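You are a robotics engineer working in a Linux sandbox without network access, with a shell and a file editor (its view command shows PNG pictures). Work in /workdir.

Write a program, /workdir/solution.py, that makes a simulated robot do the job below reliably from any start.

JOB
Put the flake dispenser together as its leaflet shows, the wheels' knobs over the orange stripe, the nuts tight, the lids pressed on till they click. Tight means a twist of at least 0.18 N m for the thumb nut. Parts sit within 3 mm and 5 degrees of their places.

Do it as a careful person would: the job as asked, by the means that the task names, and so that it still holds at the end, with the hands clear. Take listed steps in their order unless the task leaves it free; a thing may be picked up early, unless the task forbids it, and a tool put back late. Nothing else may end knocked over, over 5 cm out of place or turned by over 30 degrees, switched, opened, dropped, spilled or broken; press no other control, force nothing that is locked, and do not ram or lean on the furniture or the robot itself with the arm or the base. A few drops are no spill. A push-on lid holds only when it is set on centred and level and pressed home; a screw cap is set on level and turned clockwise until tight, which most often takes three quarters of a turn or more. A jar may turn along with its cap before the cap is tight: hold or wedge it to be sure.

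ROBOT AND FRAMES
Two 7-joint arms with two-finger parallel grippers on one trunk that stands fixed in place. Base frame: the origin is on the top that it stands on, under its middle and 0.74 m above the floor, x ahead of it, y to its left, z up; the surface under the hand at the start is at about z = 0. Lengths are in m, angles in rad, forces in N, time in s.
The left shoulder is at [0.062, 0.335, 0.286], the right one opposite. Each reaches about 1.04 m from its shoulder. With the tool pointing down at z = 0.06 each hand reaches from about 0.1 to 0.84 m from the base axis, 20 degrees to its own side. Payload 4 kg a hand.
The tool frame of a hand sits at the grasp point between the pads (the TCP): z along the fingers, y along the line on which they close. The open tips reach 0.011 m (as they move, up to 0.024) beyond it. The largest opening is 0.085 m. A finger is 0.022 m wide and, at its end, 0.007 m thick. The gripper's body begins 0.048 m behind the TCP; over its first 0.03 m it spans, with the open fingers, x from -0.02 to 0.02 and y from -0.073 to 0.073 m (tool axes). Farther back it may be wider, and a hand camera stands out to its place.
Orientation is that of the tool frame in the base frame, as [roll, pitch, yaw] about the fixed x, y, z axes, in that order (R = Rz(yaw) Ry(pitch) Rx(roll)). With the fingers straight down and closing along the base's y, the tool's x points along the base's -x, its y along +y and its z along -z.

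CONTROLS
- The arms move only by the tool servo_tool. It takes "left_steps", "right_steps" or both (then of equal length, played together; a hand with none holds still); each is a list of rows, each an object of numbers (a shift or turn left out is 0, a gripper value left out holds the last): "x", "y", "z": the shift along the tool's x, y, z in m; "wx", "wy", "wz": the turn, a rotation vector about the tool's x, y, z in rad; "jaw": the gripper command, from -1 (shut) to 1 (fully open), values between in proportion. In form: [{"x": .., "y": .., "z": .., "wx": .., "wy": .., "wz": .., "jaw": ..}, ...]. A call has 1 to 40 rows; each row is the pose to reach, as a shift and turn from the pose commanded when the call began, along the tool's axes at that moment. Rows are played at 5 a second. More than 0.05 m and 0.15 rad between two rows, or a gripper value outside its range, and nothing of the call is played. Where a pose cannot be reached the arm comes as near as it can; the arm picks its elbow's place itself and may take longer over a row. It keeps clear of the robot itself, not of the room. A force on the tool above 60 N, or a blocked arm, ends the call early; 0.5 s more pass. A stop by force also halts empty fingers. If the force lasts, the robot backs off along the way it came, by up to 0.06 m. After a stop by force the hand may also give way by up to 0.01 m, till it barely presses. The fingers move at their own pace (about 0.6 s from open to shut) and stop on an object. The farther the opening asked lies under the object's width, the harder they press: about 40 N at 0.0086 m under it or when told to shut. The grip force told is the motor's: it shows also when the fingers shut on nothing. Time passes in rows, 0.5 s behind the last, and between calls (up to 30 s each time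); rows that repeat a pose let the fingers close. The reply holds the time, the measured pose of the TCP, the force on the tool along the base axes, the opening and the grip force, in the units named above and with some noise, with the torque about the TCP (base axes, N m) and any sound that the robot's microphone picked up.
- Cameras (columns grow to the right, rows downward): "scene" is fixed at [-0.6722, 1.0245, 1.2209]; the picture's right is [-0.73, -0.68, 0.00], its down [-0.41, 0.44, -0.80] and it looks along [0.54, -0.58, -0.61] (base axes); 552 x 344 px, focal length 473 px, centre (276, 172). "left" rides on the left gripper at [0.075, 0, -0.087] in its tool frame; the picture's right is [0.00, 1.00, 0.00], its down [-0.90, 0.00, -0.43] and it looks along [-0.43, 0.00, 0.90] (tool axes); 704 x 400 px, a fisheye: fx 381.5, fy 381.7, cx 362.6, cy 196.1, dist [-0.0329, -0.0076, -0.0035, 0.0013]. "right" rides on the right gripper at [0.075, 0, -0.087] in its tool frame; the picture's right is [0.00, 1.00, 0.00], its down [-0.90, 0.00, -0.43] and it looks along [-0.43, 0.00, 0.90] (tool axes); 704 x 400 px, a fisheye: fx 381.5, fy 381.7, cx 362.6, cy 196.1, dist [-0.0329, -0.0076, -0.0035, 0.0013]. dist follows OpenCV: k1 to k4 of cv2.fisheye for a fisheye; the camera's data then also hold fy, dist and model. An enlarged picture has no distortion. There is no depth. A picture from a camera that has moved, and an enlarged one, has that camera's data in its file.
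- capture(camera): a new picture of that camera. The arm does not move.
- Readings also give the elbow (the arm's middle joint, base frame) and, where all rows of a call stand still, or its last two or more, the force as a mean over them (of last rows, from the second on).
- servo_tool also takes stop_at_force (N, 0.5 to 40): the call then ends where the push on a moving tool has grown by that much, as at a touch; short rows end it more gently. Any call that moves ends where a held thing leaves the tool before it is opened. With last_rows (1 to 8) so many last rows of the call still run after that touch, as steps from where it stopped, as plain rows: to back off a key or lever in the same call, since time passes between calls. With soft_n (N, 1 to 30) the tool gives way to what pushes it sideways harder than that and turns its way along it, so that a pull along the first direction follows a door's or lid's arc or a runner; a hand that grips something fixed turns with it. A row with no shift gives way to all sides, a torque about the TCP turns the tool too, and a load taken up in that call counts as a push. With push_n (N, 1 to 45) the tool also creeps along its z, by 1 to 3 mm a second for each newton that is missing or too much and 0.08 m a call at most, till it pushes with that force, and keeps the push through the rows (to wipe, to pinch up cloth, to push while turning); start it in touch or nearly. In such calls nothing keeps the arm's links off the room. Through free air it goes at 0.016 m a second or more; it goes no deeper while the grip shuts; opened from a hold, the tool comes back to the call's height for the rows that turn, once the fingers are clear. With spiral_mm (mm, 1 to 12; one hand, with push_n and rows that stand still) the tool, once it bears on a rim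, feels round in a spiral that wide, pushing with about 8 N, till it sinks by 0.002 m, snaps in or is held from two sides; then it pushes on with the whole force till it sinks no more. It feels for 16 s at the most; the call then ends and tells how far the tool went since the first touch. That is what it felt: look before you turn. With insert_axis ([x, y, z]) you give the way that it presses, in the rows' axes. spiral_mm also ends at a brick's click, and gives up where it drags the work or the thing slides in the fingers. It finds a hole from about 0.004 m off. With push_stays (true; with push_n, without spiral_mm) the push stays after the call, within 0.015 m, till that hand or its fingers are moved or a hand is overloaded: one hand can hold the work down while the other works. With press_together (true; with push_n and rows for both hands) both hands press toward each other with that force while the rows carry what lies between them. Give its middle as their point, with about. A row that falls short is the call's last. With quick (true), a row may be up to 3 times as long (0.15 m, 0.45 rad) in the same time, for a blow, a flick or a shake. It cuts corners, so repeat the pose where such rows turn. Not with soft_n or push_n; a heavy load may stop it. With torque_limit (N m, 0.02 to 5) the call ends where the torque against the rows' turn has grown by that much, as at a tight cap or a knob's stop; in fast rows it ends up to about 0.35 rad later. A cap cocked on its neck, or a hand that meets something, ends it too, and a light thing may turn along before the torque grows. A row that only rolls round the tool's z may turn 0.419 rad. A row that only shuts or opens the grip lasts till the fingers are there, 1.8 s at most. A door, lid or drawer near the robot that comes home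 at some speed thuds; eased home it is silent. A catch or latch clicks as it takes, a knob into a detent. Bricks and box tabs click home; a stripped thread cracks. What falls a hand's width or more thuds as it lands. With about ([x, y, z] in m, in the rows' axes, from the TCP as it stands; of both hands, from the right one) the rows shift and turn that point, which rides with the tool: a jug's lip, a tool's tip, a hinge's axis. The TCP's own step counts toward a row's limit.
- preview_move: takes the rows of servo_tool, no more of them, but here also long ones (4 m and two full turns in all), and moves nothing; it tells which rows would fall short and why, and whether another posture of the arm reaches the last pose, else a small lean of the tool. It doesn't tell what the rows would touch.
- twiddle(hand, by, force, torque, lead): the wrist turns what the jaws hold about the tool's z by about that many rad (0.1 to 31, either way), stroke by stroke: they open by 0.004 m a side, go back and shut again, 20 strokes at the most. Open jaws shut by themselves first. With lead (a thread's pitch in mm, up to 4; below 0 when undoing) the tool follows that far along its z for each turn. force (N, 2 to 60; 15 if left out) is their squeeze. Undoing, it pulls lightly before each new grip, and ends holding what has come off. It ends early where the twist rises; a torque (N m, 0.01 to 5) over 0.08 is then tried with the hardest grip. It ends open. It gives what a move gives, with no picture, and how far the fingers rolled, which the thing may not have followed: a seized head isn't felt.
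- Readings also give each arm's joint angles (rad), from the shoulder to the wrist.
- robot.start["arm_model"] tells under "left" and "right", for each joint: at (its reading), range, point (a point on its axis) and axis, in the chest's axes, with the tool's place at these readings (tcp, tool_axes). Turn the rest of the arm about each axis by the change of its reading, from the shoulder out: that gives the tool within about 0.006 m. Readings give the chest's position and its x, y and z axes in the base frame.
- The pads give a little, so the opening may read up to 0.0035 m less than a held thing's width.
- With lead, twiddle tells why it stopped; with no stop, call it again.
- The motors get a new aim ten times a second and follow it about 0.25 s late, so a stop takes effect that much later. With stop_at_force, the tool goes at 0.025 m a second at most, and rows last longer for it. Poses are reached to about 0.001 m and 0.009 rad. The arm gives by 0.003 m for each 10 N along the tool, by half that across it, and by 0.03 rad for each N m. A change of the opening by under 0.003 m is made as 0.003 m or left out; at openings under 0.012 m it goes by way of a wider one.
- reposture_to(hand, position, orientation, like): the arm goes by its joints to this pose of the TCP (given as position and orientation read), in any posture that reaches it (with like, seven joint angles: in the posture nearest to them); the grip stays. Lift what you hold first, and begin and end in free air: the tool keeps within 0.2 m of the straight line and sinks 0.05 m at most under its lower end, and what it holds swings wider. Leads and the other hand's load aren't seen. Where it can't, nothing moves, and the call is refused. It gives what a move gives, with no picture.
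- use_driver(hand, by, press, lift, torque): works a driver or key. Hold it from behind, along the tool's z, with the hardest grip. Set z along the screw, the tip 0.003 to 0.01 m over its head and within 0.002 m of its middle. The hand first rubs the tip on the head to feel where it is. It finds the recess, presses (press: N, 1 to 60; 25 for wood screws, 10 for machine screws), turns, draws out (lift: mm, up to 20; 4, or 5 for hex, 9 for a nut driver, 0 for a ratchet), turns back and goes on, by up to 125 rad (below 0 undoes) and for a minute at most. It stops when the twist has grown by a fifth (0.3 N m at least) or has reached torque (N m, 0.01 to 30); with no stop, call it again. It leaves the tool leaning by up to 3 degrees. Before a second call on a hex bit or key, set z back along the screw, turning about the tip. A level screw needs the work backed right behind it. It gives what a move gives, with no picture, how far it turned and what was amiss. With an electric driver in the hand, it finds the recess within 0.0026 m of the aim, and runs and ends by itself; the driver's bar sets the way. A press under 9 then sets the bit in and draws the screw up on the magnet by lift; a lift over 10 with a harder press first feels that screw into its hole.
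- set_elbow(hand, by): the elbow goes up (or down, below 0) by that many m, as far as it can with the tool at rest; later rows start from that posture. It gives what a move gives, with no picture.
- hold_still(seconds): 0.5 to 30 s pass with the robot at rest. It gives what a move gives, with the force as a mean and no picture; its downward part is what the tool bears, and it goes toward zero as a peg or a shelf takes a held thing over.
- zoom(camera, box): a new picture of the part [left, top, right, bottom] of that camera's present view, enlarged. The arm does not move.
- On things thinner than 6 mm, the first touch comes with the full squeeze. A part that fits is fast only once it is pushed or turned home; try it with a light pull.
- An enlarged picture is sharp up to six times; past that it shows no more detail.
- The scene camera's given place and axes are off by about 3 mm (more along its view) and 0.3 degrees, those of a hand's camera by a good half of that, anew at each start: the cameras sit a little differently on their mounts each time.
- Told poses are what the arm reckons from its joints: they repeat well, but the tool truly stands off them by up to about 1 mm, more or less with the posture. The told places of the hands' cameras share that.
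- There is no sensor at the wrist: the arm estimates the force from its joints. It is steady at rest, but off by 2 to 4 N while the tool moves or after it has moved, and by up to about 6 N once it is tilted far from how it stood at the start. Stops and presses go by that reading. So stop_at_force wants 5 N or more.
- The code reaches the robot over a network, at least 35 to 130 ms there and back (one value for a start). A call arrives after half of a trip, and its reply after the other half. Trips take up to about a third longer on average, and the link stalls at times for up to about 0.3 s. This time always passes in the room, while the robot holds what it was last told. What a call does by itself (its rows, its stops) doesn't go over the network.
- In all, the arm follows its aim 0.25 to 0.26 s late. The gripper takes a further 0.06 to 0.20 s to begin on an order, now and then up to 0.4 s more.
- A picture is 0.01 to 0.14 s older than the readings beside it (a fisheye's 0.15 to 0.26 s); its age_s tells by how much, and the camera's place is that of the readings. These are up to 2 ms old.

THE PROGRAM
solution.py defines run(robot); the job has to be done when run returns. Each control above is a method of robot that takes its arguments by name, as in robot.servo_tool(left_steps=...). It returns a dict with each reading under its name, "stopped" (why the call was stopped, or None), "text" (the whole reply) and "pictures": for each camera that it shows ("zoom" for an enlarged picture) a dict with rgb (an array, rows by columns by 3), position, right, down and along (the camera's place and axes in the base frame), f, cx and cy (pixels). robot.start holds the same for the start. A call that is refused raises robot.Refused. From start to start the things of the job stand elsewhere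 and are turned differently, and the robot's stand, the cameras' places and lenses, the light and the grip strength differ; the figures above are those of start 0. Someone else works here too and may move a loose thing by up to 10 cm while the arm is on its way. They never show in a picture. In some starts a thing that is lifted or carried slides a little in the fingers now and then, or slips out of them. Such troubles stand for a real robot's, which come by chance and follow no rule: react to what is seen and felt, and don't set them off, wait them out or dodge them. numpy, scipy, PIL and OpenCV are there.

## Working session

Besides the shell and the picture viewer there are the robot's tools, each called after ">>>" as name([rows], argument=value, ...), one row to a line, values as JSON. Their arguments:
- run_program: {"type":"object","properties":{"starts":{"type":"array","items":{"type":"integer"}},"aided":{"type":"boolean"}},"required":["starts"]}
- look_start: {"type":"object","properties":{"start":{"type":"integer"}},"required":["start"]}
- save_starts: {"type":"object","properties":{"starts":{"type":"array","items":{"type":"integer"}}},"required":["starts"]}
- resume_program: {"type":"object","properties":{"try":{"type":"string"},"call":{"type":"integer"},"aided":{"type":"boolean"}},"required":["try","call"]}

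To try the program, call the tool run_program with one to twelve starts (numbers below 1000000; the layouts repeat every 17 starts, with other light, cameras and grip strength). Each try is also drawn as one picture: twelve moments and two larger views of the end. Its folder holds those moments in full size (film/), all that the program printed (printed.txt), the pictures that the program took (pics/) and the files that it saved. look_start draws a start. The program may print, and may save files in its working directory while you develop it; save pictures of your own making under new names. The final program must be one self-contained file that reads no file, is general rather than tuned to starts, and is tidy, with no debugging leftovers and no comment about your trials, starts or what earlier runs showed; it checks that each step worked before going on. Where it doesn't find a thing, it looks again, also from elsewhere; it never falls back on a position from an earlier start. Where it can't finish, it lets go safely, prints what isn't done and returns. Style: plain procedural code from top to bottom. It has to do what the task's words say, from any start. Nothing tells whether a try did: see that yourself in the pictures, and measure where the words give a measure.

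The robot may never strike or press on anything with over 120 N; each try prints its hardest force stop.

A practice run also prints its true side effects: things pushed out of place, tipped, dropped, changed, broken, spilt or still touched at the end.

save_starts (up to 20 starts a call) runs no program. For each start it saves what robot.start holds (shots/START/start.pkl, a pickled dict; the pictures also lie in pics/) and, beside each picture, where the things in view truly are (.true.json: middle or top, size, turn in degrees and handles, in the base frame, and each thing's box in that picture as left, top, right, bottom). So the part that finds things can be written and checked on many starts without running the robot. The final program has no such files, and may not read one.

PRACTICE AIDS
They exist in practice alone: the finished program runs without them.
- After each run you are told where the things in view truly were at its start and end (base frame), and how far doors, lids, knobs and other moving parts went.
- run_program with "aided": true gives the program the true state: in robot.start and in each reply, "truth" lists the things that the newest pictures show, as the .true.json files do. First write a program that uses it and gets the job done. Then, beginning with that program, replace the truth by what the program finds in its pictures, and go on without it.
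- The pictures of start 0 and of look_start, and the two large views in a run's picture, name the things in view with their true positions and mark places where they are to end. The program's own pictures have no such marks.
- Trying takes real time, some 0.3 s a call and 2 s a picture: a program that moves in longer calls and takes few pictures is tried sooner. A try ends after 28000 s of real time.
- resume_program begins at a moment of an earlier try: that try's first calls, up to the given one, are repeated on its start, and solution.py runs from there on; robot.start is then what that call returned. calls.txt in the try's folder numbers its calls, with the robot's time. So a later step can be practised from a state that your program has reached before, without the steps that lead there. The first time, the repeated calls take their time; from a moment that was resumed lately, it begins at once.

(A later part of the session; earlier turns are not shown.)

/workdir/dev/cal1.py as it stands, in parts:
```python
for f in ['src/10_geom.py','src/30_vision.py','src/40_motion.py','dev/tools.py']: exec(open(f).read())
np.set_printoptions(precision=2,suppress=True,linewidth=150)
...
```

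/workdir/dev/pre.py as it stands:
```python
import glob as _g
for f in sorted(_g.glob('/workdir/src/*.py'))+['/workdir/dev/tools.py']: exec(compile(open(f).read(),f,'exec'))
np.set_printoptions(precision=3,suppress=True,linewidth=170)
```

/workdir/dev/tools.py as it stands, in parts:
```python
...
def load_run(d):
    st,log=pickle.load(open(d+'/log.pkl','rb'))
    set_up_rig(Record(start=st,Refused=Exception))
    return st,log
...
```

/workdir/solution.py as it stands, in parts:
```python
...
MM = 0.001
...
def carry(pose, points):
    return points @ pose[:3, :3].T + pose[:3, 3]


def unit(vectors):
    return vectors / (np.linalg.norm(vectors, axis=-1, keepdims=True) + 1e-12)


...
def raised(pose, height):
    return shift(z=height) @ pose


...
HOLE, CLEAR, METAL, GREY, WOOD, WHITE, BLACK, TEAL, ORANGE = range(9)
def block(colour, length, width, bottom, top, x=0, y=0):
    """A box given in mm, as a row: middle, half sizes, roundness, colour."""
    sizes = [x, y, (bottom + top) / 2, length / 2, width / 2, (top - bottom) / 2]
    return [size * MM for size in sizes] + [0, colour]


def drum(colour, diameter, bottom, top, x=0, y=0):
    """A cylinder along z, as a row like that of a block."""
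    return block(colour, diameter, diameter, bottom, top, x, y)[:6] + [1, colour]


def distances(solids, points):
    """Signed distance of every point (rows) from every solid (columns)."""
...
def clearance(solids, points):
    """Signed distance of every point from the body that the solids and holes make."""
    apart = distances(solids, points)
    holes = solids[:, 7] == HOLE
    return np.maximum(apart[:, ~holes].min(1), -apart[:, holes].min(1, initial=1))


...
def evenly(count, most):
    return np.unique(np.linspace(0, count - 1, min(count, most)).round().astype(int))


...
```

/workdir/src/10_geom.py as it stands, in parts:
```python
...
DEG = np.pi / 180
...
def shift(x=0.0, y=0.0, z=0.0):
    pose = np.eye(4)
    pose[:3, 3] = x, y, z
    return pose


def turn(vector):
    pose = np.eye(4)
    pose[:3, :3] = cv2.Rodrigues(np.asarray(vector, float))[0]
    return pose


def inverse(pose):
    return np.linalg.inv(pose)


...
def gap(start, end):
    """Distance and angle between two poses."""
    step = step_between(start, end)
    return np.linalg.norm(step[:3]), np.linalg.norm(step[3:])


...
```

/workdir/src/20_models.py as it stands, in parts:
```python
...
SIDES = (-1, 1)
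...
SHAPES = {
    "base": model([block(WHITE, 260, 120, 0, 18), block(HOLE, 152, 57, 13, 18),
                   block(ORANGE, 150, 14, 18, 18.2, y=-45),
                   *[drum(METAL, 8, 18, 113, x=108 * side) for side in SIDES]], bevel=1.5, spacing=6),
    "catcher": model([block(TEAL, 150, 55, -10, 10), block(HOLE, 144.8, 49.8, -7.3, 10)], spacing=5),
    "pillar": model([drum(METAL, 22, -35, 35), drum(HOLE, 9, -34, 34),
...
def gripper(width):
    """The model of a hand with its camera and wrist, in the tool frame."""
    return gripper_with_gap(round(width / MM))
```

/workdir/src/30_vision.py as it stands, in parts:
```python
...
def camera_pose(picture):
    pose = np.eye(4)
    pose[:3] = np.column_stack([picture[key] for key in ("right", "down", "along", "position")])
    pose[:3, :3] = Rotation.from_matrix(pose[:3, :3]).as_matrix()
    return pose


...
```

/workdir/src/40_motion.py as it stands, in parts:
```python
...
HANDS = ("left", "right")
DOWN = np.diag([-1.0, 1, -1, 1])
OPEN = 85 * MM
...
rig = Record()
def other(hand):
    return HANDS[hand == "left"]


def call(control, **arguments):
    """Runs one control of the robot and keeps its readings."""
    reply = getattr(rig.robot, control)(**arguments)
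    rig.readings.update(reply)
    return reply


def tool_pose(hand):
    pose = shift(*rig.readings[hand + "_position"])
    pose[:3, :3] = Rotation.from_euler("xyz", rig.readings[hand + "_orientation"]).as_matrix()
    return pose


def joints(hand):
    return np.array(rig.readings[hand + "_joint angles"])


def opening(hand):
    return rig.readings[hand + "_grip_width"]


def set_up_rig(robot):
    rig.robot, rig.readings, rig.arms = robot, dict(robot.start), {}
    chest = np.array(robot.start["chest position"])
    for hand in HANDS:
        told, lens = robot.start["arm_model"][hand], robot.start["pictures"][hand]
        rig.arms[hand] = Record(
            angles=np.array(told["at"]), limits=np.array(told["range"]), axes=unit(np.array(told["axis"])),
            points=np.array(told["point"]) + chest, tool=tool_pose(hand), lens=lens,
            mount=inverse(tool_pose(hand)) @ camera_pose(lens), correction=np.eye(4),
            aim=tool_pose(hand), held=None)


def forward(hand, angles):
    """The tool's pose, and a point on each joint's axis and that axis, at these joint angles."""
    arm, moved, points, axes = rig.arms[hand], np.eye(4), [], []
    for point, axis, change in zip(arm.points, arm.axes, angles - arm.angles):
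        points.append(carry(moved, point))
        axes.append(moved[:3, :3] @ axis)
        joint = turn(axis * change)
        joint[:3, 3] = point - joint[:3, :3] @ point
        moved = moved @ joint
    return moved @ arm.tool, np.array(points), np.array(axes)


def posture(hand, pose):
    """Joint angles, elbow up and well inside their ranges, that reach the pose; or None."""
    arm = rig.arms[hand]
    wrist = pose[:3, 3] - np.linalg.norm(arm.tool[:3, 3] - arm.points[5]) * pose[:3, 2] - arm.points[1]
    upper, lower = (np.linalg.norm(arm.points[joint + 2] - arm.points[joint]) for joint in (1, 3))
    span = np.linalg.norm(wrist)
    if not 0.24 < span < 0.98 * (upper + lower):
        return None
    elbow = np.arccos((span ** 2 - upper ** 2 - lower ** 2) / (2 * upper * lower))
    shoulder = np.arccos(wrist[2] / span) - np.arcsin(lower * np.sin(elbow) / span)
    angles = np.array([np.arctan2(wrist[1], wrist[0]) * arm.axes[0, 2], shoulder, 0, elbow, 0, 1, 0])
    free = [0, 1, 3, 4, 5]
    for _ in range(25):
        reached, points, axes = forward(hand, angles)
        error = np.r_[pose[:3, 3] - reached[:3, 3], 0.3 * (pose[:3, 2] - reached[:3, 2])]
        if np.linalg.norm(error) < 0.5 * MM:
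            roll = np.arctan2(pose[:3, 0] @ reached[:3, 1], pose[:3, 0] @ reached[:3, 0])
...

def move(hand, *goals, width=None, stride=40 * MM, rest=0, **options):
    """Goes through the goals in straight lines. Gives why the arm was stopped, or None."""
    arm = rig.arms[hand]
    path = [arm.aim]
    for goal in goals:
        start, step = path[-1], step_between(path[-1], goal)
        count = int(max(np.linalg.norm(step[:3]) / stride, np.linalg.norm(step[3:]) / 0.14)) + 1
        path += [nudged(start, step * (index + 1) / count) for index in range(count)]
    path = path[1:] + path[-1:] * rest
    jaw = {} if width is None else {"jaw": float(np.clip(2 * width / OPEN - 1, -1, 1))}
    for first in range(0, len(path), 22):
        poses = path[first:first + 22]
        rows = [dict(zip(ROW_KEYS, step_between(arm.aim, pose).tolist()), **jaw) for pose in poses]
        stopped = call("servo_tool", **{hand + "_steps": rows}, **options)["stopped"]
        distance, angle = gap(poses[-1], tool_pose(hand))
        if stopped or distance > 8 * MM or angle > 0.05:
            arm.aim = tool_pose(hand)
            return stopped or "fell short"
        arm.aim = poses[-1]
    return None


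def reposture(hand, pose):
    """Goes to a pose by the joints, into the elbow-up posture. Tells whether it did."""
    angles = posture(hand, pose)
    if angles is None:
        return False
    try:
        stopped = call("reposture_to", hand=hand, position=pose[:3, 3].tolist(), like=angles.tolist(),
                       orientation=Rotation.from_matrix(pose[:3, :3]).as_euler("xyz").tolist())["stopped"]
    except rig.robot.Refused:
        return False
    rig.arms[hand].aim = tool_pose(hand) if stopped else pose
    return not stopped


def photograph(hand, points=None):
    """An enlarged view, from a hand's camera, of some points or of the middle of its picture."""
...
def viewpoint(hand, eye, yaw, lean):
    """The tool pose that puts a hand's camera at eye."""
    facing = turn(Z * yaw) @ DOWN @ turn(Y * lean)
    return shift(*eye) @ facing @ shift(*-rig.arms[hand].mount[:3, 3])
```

View /workdir/v/a.png

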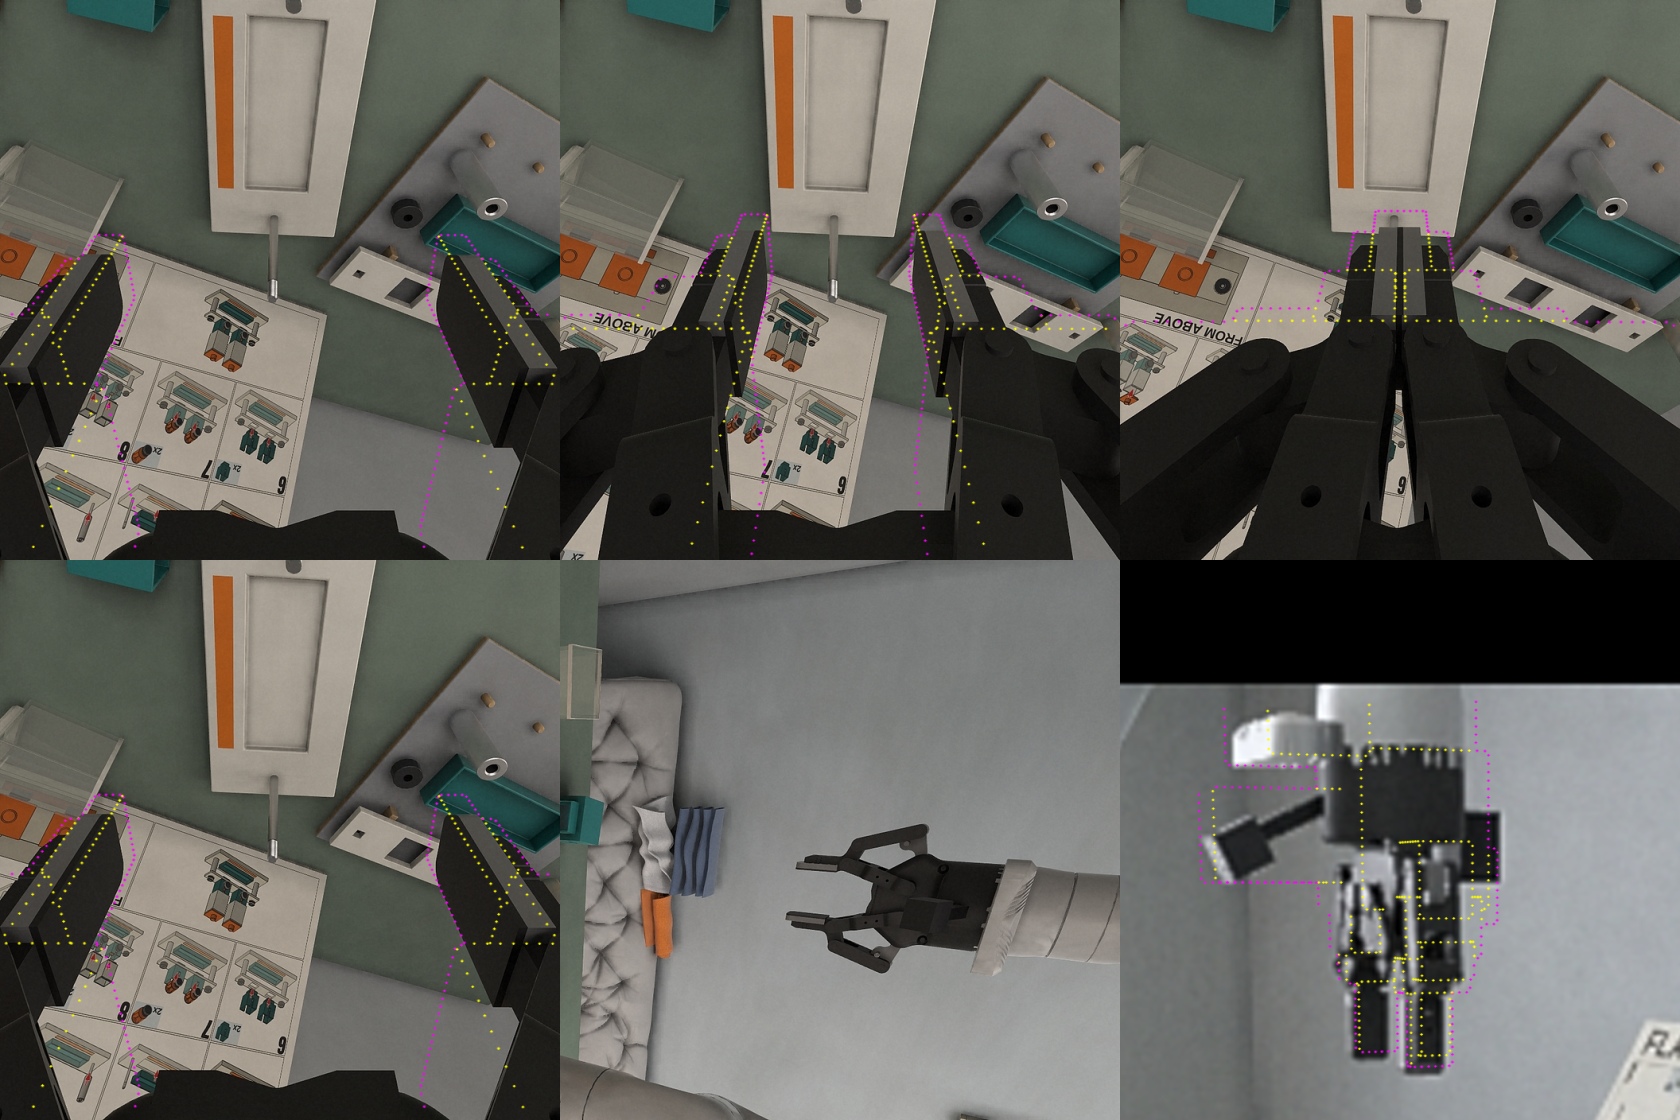

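```bash
cd /workdir && python3 - <<'EOF'
import re
s=open('src/40_motion.py').read()
a=s.index('def set_up_rig'); b=s.index('def move(')
s=s[:a]+'''def set_up_rig(robot):
    rig.robot, rig.readings, rig.arms = robot, dict(robot.start), {}
    for hand, side in zip(HANDS, (1, -1)):
        told, lens = robot.start["arm_model"][hand], robot.start["pictures"][hand]
        chain = np.array([*told["point"][1::2], told["tcp"]])
        shoulder = np.r_[told["point"][0][:2], chain[0, 2]] + robot.start["chest position"]
        rig.arms[hand] = Record(
            side=side, shoulder=shoulder, links=np.linalg.norm(np.diff(chain, axis=0), axis=1),
            limits=np.array(told["range"]), lens=lens, mount=inverse(tool_pose(hand)) @ camera_pose(lens),
            parking=shift(*shoulder + [0.15, 0.21 * side, 0]) @ turn(Z * side * 150 * DEG) @ DOWN,
            correction=np.eye(4), aim=tool_pose(hand), held=None, hold=None)


def forward(hand, angles):
    """The tool's pose at these joint angles, leaving out the small offsets between the links."""
    arm = rig.arms[hand]
    pose = shift(*arm.shoulder) @ turn(-Z * angles[0])
    for bend, length, roll in zip(angles[1::2], arm.links, angles[2::2]):
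        pose = pose @ turn(Y * bend) @ shift(z=length) @ turn(Z * roll)
    return pose @ turn(Z * np.pi)


def posture(hand, poses):
    """The joint angles, with the elbow up, that come nearest to one pose or to each of many."""
    upper, lower, last = rig.arms[hand].links
    x, y, z = np.moveaxis(poses[..., :3, 3] - last * poses[..., :3, 2] - rig.arms[hand].shoulder, -1, 0)
    heading = np.arctan2(y, x)
    elbow = np.arccos(np.clip((x * x + y * y + z * z - upper ** 2 - lower ** 2) / (2 * upper * lower), -1, 1))
    shoulder = np.arctan2(np.hypot(x, y), z) - np.arctan2(lower * np.sin(elbow), upper + lower * np.cos(elbow))
    slope = shoulder + elbow
    along = np.stack([np.cos(heading) * np.sin(slope), np.sin(heading) * np.sin(slope), np.cos(slope)], -1)
    across = np.stack([-np.sin(heading), np.cos(heading), 0 * heading], -1)
    wrist = np.stack([np.cross(across, along), across, along], -2) @ poses[..., :3, :3]
    way = np.where(wrist[..., 0, 2] < -0.6 * np.abs(wrist[..., 1, 2]), -1, 1)
    return np.stack([-heading, shoulder, 0 * elbow, elbow, np.arctan2(way * wrist[..., 1, 2], way * wrist[..., 0, 2]),
                     way * np.arccos(np.clip(wrist[..., 2, 2], -1, 1)),
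                     np.arctan2(-way * wrist[..., 2, 1], way * wrist[..., 2, 0])], -1)


def slack(hand, angles):
    """How far the joints are from the ends of their ranges; 1 is the least that will do."""
    low, high = rig.arms[hand].limits.T
    return np.minimum((angles - low) / [0.9, 0.2, 0.3, 0.25, 0.3, 0.08, 0.3],
                      (high - angles) / [0.9, 0.2, 0.3, 0.04, 0.3, 0.08, 0.3]).min(-1)


def reachable(hand, pose):
    return slack(hand, posture(hand, pose)) > 0.5


'''+s[b:]
s=s.replace('''    angles = posture(hand, pose)
    if angles is None:
        return False
    try:
        stopped = call("reposture_to", hand=hand, position=pose[:3, 3].tolist(), like=angles.tolist(),
''','''    try:
        stopped = call("reposture_to", hand=hand, position=pose[:3, 3].tolist(), like=posture(hand, pose).tolist(),
''')
open('src/40_motion.py','w').write(s)
EOF
cat > /tmp/b.py <<'EOF'
exec(open('dev/pre.py').read())
st,log=load_run('runs/008_start3')
for n,e in enumerate(log):
    if n%12: continue
    rig.readings=e
    for h in HANDS:
        q=posture(h,tool_pose(h)); print(h[0],np.round(gap(forward(h,joints(h)),tool_pose(h)),3),np.round(gap(forward(h,q),tool_pose(h)),5),np.round(q,2),np.round(joints(h),2))
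rng=np.random.default_rng(0)
for i in range(5):
    T=shift(.4,.1,.1)@turn(np.r_[rng.normal(size=2)*.6,0])@turn(Z*rng.uniform(-3,3))@DOWN; q=posture('left',T); print(np.round(q,2),np.round(gap(forward('left',q),T),5),slack('left',q))
for h in HANDS: print(posture(h,rig.arms[h].parking),slack(h,posture(h,rig.arms[h].parking)),rig.arms[h].links)
EOF
python3 /tmp/b.py
```

```text
l [0.007 0.004] [0. 0.] [0.6  0.25 0.   1.71 0.   1.17 2.54] [ 0.14  0.31 -0.6   1.7   0.19  1.19  2.35]
r [0.074 0.006] [0. 0.] [-0.09  0.27  0.    1.72  0.    1.15 -3.05] [-0.76  0.71 -1.47  1.69  0.71  1.41  2.33]
l [0.004 0.002] [0. 0.] [ 0.47 -0.04  0.    1.96 -0.    1.22 -0.48] [ 0.14 -0.04 -0.32  1.95 -0.02  1.23 -0.45]
r [0.342 3.135] [0. 0.] [ 0.62  0.01  0.    1.95 -0.    1.19 -2.18] [-0.76  0.01 -0.14  1.94  0.    1.19  2.18]
l [0.007 0.002] [0. 0.] [ 1.17  0.48  0.    1.7  -0.    0.97 -0.13] [ 0.81  0.54 -0.54  1.68  0.32  1.   -0.41]
r [0.342 3.137] [0. 0.] [ 0.62  0.01  0.    1.95 -0.    1.19 -2.18] [-0.76  0.01 -0.14  1.94  0.    1.19  2.18]
l [0.002 0.001] [0. 0.] [-0.19  0.19  0.    1.71 -0.01  1.25  0.19] [-0.32  0.19 -0.14  1.71  0.02  1.25  0.16]
r [0.342 3.137] [0. 0.] [ 0.62  0.01  0.    1.95 -0.    1.19 -2.18] [-0.76  0.01 -0.14  1.94  0.    1.19  2.18]
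l [0.005 0.001] [0. 0.] [-0.62 -0.    0.    1.92 -0.    1.22  2.19] [-1.02  0.01 -0.4   1.91  0.    1.22  2.19]
r [0.191 3.025] [0. 0.] [0.32 0.43 0.   2.3  0.   0.41 1.3 ] [-0.46  0.44 -0.17  2.3   0.18  0.42 -1.49]
l [0.006 0.001] [0. 0.] [-0.62 -0.    0.    1.92 -0.    1.22  2.19] [-1.02  0.01 -0.4   1.91  0.    1.22  2.19]
r [0.599 2.093] [0. 0.] [-0.96  0.37  0.    2.04 -0.    0.73 -0.09] [ 0.34  0.53 -0.86  2.02  0.55  0.84 -0.46]
l [0.004 0.001] [0. 0.] [ 0.82  0.41  0.    1.83 -0.    0.9  -0.28] [ 0.62  0.42 -0.27  1.82  0.13  0.91 -0.42]
r [0.452 3.14 ] [0. 0.] [ 0.74  0.07  0.    1.84 -0.    1.23 -2.31] [-1.73  0.19 -1.14  1.82  0.19  1.24  2.1 ]
l [0.002 0.002] [0. 0.] [-0.61 -0.01  0.    1.93  0.01  1.22  2.18] [-0.45 -0.02  0.17  1.93  0.01  1.22  2.18]
r [0.76  2.087] [0. 0.] [-0.98  0.36  0.    1.46 -0.    1.32 -0.06] [ 0.3   0.63 -1.2   1.44  0.59  1.47 -0.45]
l [0.002 0.002] [0. 0.] [-0.61 -0.01  0.    1.93  0.01  1.22  2.18] [-0.45 -0.02  0.17  1.93  0.01  1.22  2.18]
r [0.6   2.098] [0. 0.] [-0.96  0.15  0.    1.75  0.    1.24 -0.09] [ 0.02  0.42 -1.31  1.72  0.42  1.33 -0.37]
[ 0.68  0.51  0.    1.95  0.17  0.67 -1.2 ] [0. 0.] 2.6414837223967815
[ 0.8   0.46  0.    2.14  0.68  0.44 -0.74] [0. 0.] 2.5048993654917715
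[0.73 1.19 0.   0.95 0.19 1.96 2.13] [0. 0.] 1.0638202561894543
[ 0.09  0.66  0.    2.54  0.98 -0.88 -1.21] [0. 0.] -0.31483373066917286
[-0.23  1.14  0.    2.2  -1.47  1.38 -2.65] [0. 0.] 1.3432027783141574
[-0.951 -0.087  0.     2.014  0.     1.214  1.474] 2.337536843542139 [0.421 0.314 0.31 ]
[ 0.951 -0.087  0.     2.014  0.     1.214 -1.474] 2.337536843542139 [0.421 0.314 0.31 ]
```

```bash
cd /workdir && python3 - <<'EOF'
s=open('src/40_motion.py').read()
s=s.replace('''    return np.array(rig.readings[hand + "_joint angles"])''','''    """The joint angles, counted for either arm as for the left one."""
    return rig.arms[hand].senses * rig.readings[hand + "_joint angles"]''')
s=s.replace('''            limits=np.array(told["range"]), lens=lens, mount=inverse(tool_pose(hand)) @ camera_pose(lens),
            parking=shift(*shoulder + [0.15, 0.21 * side, 0]) @ turn(Z * side * 150 * DEG) @ DOWN,
            correction=np.eye(4), aim=tool_pose(hand), held=None, hold=None)''','''            limits=np.array(told["range"]), senses=np.resize([-np.sign(told["axis"][0][2]), 1], 7),
            parking=shift(*shoulder + [0.15, 0.21 * side, 0]) @ turn(Z * np.pi) @ DOWN,
            lens=lens, mount=inverse(tool_pose(hand)) @ camera_pose(lens), correction=np.eye(4),
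            aim=tool_pose(hand), held=None, hold=None)''')
s=s.replace('''        stopped = call("reposture_to", hand=hand, position=pose[:3, 3].tolist(), like=posture(hand, pose).tolist(),
                       orientation=Rotation.from_matrix(pose[:3, :3]).as_euler("xyz").tolist())["stopped"]''','''        stopped = call("reposture_to", hand=hand, position=pose[:3, 3].tolist(),
                       orientation=Rotation.from_matrix(pose[:3, :3]).as_euler("xyz").tolist(),
                       like=(rig.arms[hand].senses * posture(hand, pose)).tolist())["stopped"]''')
open('src/40_motion.py','w').write(s)
s=open('src/20_models.py').read()
s=s.replace('block(HOLE, 152, 57, 13, 18)','block(HOLE, 152, 57, 15, 18)')
open('src/20_models.py','w').write(s)
EOF
cat > src/50_routes.py <<'EOF'
# ---------------------------------------------------------------- moving without touching anything

AMPLE = 40 * MM
world = Record(things=[], table=0.0)


def things_of(kind):
    return [thing for thing in world.things if thing.kind == kind]


def skin_of(thing):
    return carry(thing.pose, SHAPES[thing.kind].skin)


def robot_stand():
    """The arms' columns and the foot of the mast between them."""
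    columns = [drum(WHITE, 98, 0, arm.shoulder[2] / MM + 50, *arm.shoulder[:2] / MM) for arm in rig.arms.values()]
    return Record(solids=np.array([*columns, block(BLACK, 200, 110, 0, 125, x=-20), drum(BLACK, 60, 0, 300, x=-10)]))


def obstacles(hand, *spared):
    """What a hand must keep off: the table, the walls, the shelf overhead, the robot and the things."""
    table = world.table / MM
    wall = max([skin_of(thing)[:, 0].max() / MM + 20 for thing in things_of("leaflet")], default=650)
    room = [block(GREY, 4000, 4000, table - 500, table), block(GREY, 1000, 4000, 0, 2000, x=wall + 500),
            block(GREY, 1000, 4000, table + 690, 2000, x=900),
            *[block(GREY, 4000, 1000, 0, 2000, y=1260 * side) for side in SIDES]]
    clouds = [skin_of(thing) for thing in world.things
              if not any(thing is each for each in (*spared, rig.arms[hand].held))]
    idle = carry(rig.arms[other(hand)].parking, gripper(OPEN).skin)
    return Record(solids=np.vstack([room, robot_stand().solids]), points=np.vstack([idle, *clouds]))


def space_round(shape, pose, scene):
    """How far a body stays from the obstacles, up to AMPLE."""
    local = carry(inverse(pose), scene.points)
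    for axis in range(3):
        line = shape.skin[:, axis]
        local = local[(local[:, axis] > line.min() - AMPLE) & (local[:, axis] < line.max() + AMPLE)]
    return min(clearance(shape.solids, local).min(initial=AMPLE),
               distances(scene.solids, carry(pose, shape.skin)).min())


def space_for(hand, pose, scene):
    """How far a hand at this pose, and what it holds, stay from the obstacles."""
    arm = rig.arms[hand]
    space = space_round(gripper(opening(hand) if arm.held else OPEN), pose, scene)
    return min(space, space_round(SHAPES[arm.held.kind], pose @ arm.hold, scene)) if arm.held else space


def sweep(hand, start, goal):
    """Closely spaced poses after start up to goal, along which the joints turn evenly."""
    first, last = posture(hand, start), posture(hand, goal)
    count = int(max(gap(start, goal)[0] / 0.03, np.linalg.norm(last - first) / 0.12)) + 1
    shares = np.arange(1, count) / count
    poses = [forward(hand, first + share * (last - first)) for share in shares]
    for pose, share in zip(poses, shares):
        pose[2, 3] = start[2, 3] + share * (goal[2, 3] - start[2, 3])
    return poses + [goal]


def arch_over(hand, poses, scene):
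    """Lifts a row of poses over the obstacles. Gives the least space along it and the path."""
    heights = []
    for pose in poses:
        tried = []
        for lift in np.arange(0, 0.3, 0.015):
            tried.append(space_for(hand, raised(pose, lift), scene) if reachable(hand, raised(pose, lift)) else -1)
            if tried[-1] > 0.7 * AMPLE:
                break
        heights.append(pose[2, 3] + 0.015 * np.argmax(np.round(tried, 3)))
    heights = np.minimum(np.maximum.accumulate(heights), np.maximum.accumulate(heights[::-1])[::-1])
    path = [raised(pose, height - pose[2, 3]) for pose, height in zip(poses, heights)]
    path = [raised(pose, max(pose[2, 3], neighbour[2, 3]) - pose[2, 3])
            for pair in zip(path, path[1:]) for pose, neighbour in (pair, pair[::-1])]
    path = [pose for pose, before in zip(path, [poses[0]] + path) if max(gap(before, pose)) > 1e-4]
    space = min([space_for(hand, pose, scene) if reachable(hand, pose) else -1 for pose in path], default=AMPLE)
    return space, path + poses[-1:]


def route(hand, goal):
    """A path to the goal, direct or round a corner, that touches nothing; None if there is none."""
    start, scene = rig.arms[hand].aim, obstacles(hand)
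    enough = min(10 * MM, 0.8 * space_for(hand, start, scene), 0.8 * space_for(hand, goal, scene))
    corners = [shift(0.13 * np.cos(angle), 0.13 * np.sin(angle)) @ end
               for end in (goal, start) for angle in np.arange(8) * 45 * DEG]
    corners.sort(key=lambda corner: gap(start, corner)[0] + gap(corner, goal)[0])
    for corner in [start, *corners]:
        if corner is start or reachable(hand, corner):
            space, path = arch_over(hand, [start, *sweep(hand, start, corner), *sweep(hand, corner, goal)], scene)
            if space >= max(enough, 0):
                return path
    return None


def travel(hand, goal, width=None):
    """Takes a hand to a pose in free air, with the other one out of the way. Tells whether it did."""
    idle = other(hand)
    for mover, target, jaws in ((idle, rig.arms[idle].parking, None), (hand, goal, width)):
        if mover == hand or gap(rig.arms[idle].aim, target)[0] > 0.01:
            path = route(mover, target)
            if path is None or move(mover, *path, width=jaws):
                return False
    return True


def withdraw(hand):
    """Draws a hand straight back toward its shoulder and parks it, wherever it is."""
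    arm = rig.arms[hand]
    outward = (arm.aim[:3, 3] - arm.shoulder) * [1, 1, 0]
    back = shift(*0.26 * unit(outward) - outward) @ arm.aim
    move(hand, raised(back, arm.parking[2, 3] - back[2, 3]))
    return reposture(hand, arm.parking)


EOF
cat > dev/e6.py <<'EOF'
SURVEY=[(.27,.52,.41,90,20),(.27,.32,.41,90,20),(.27,.12,.41,90,20),(.2,.02,.39,30,5),(.33,.12,.36,100,5),(.45,-.02,.38,185,5),(.45,.12,.41,90,20),(.45,.32,.41,90,20),(.45,.52,.41,90,20)]
def run(robot):
    set_up_rig(robot)
    for h in HANDS: print(withdraw(h),joints(h),rig.readings['t'])
    for h in HANDS:
        s=rig.arms[h].side
        for x,y,z,yaw,lean in SURVEY:
            T=viewpoint(h,[x,s*y,z],s*yaw*DEG,lean*DEG)
            print(travel(h,T),joints(h),posture(h,T),rig.readings['t'])
            photograph(h)
EOF
cat src/*.py dev/e6.py dev/hook.py > solution.py
```

```text
(no output)
```

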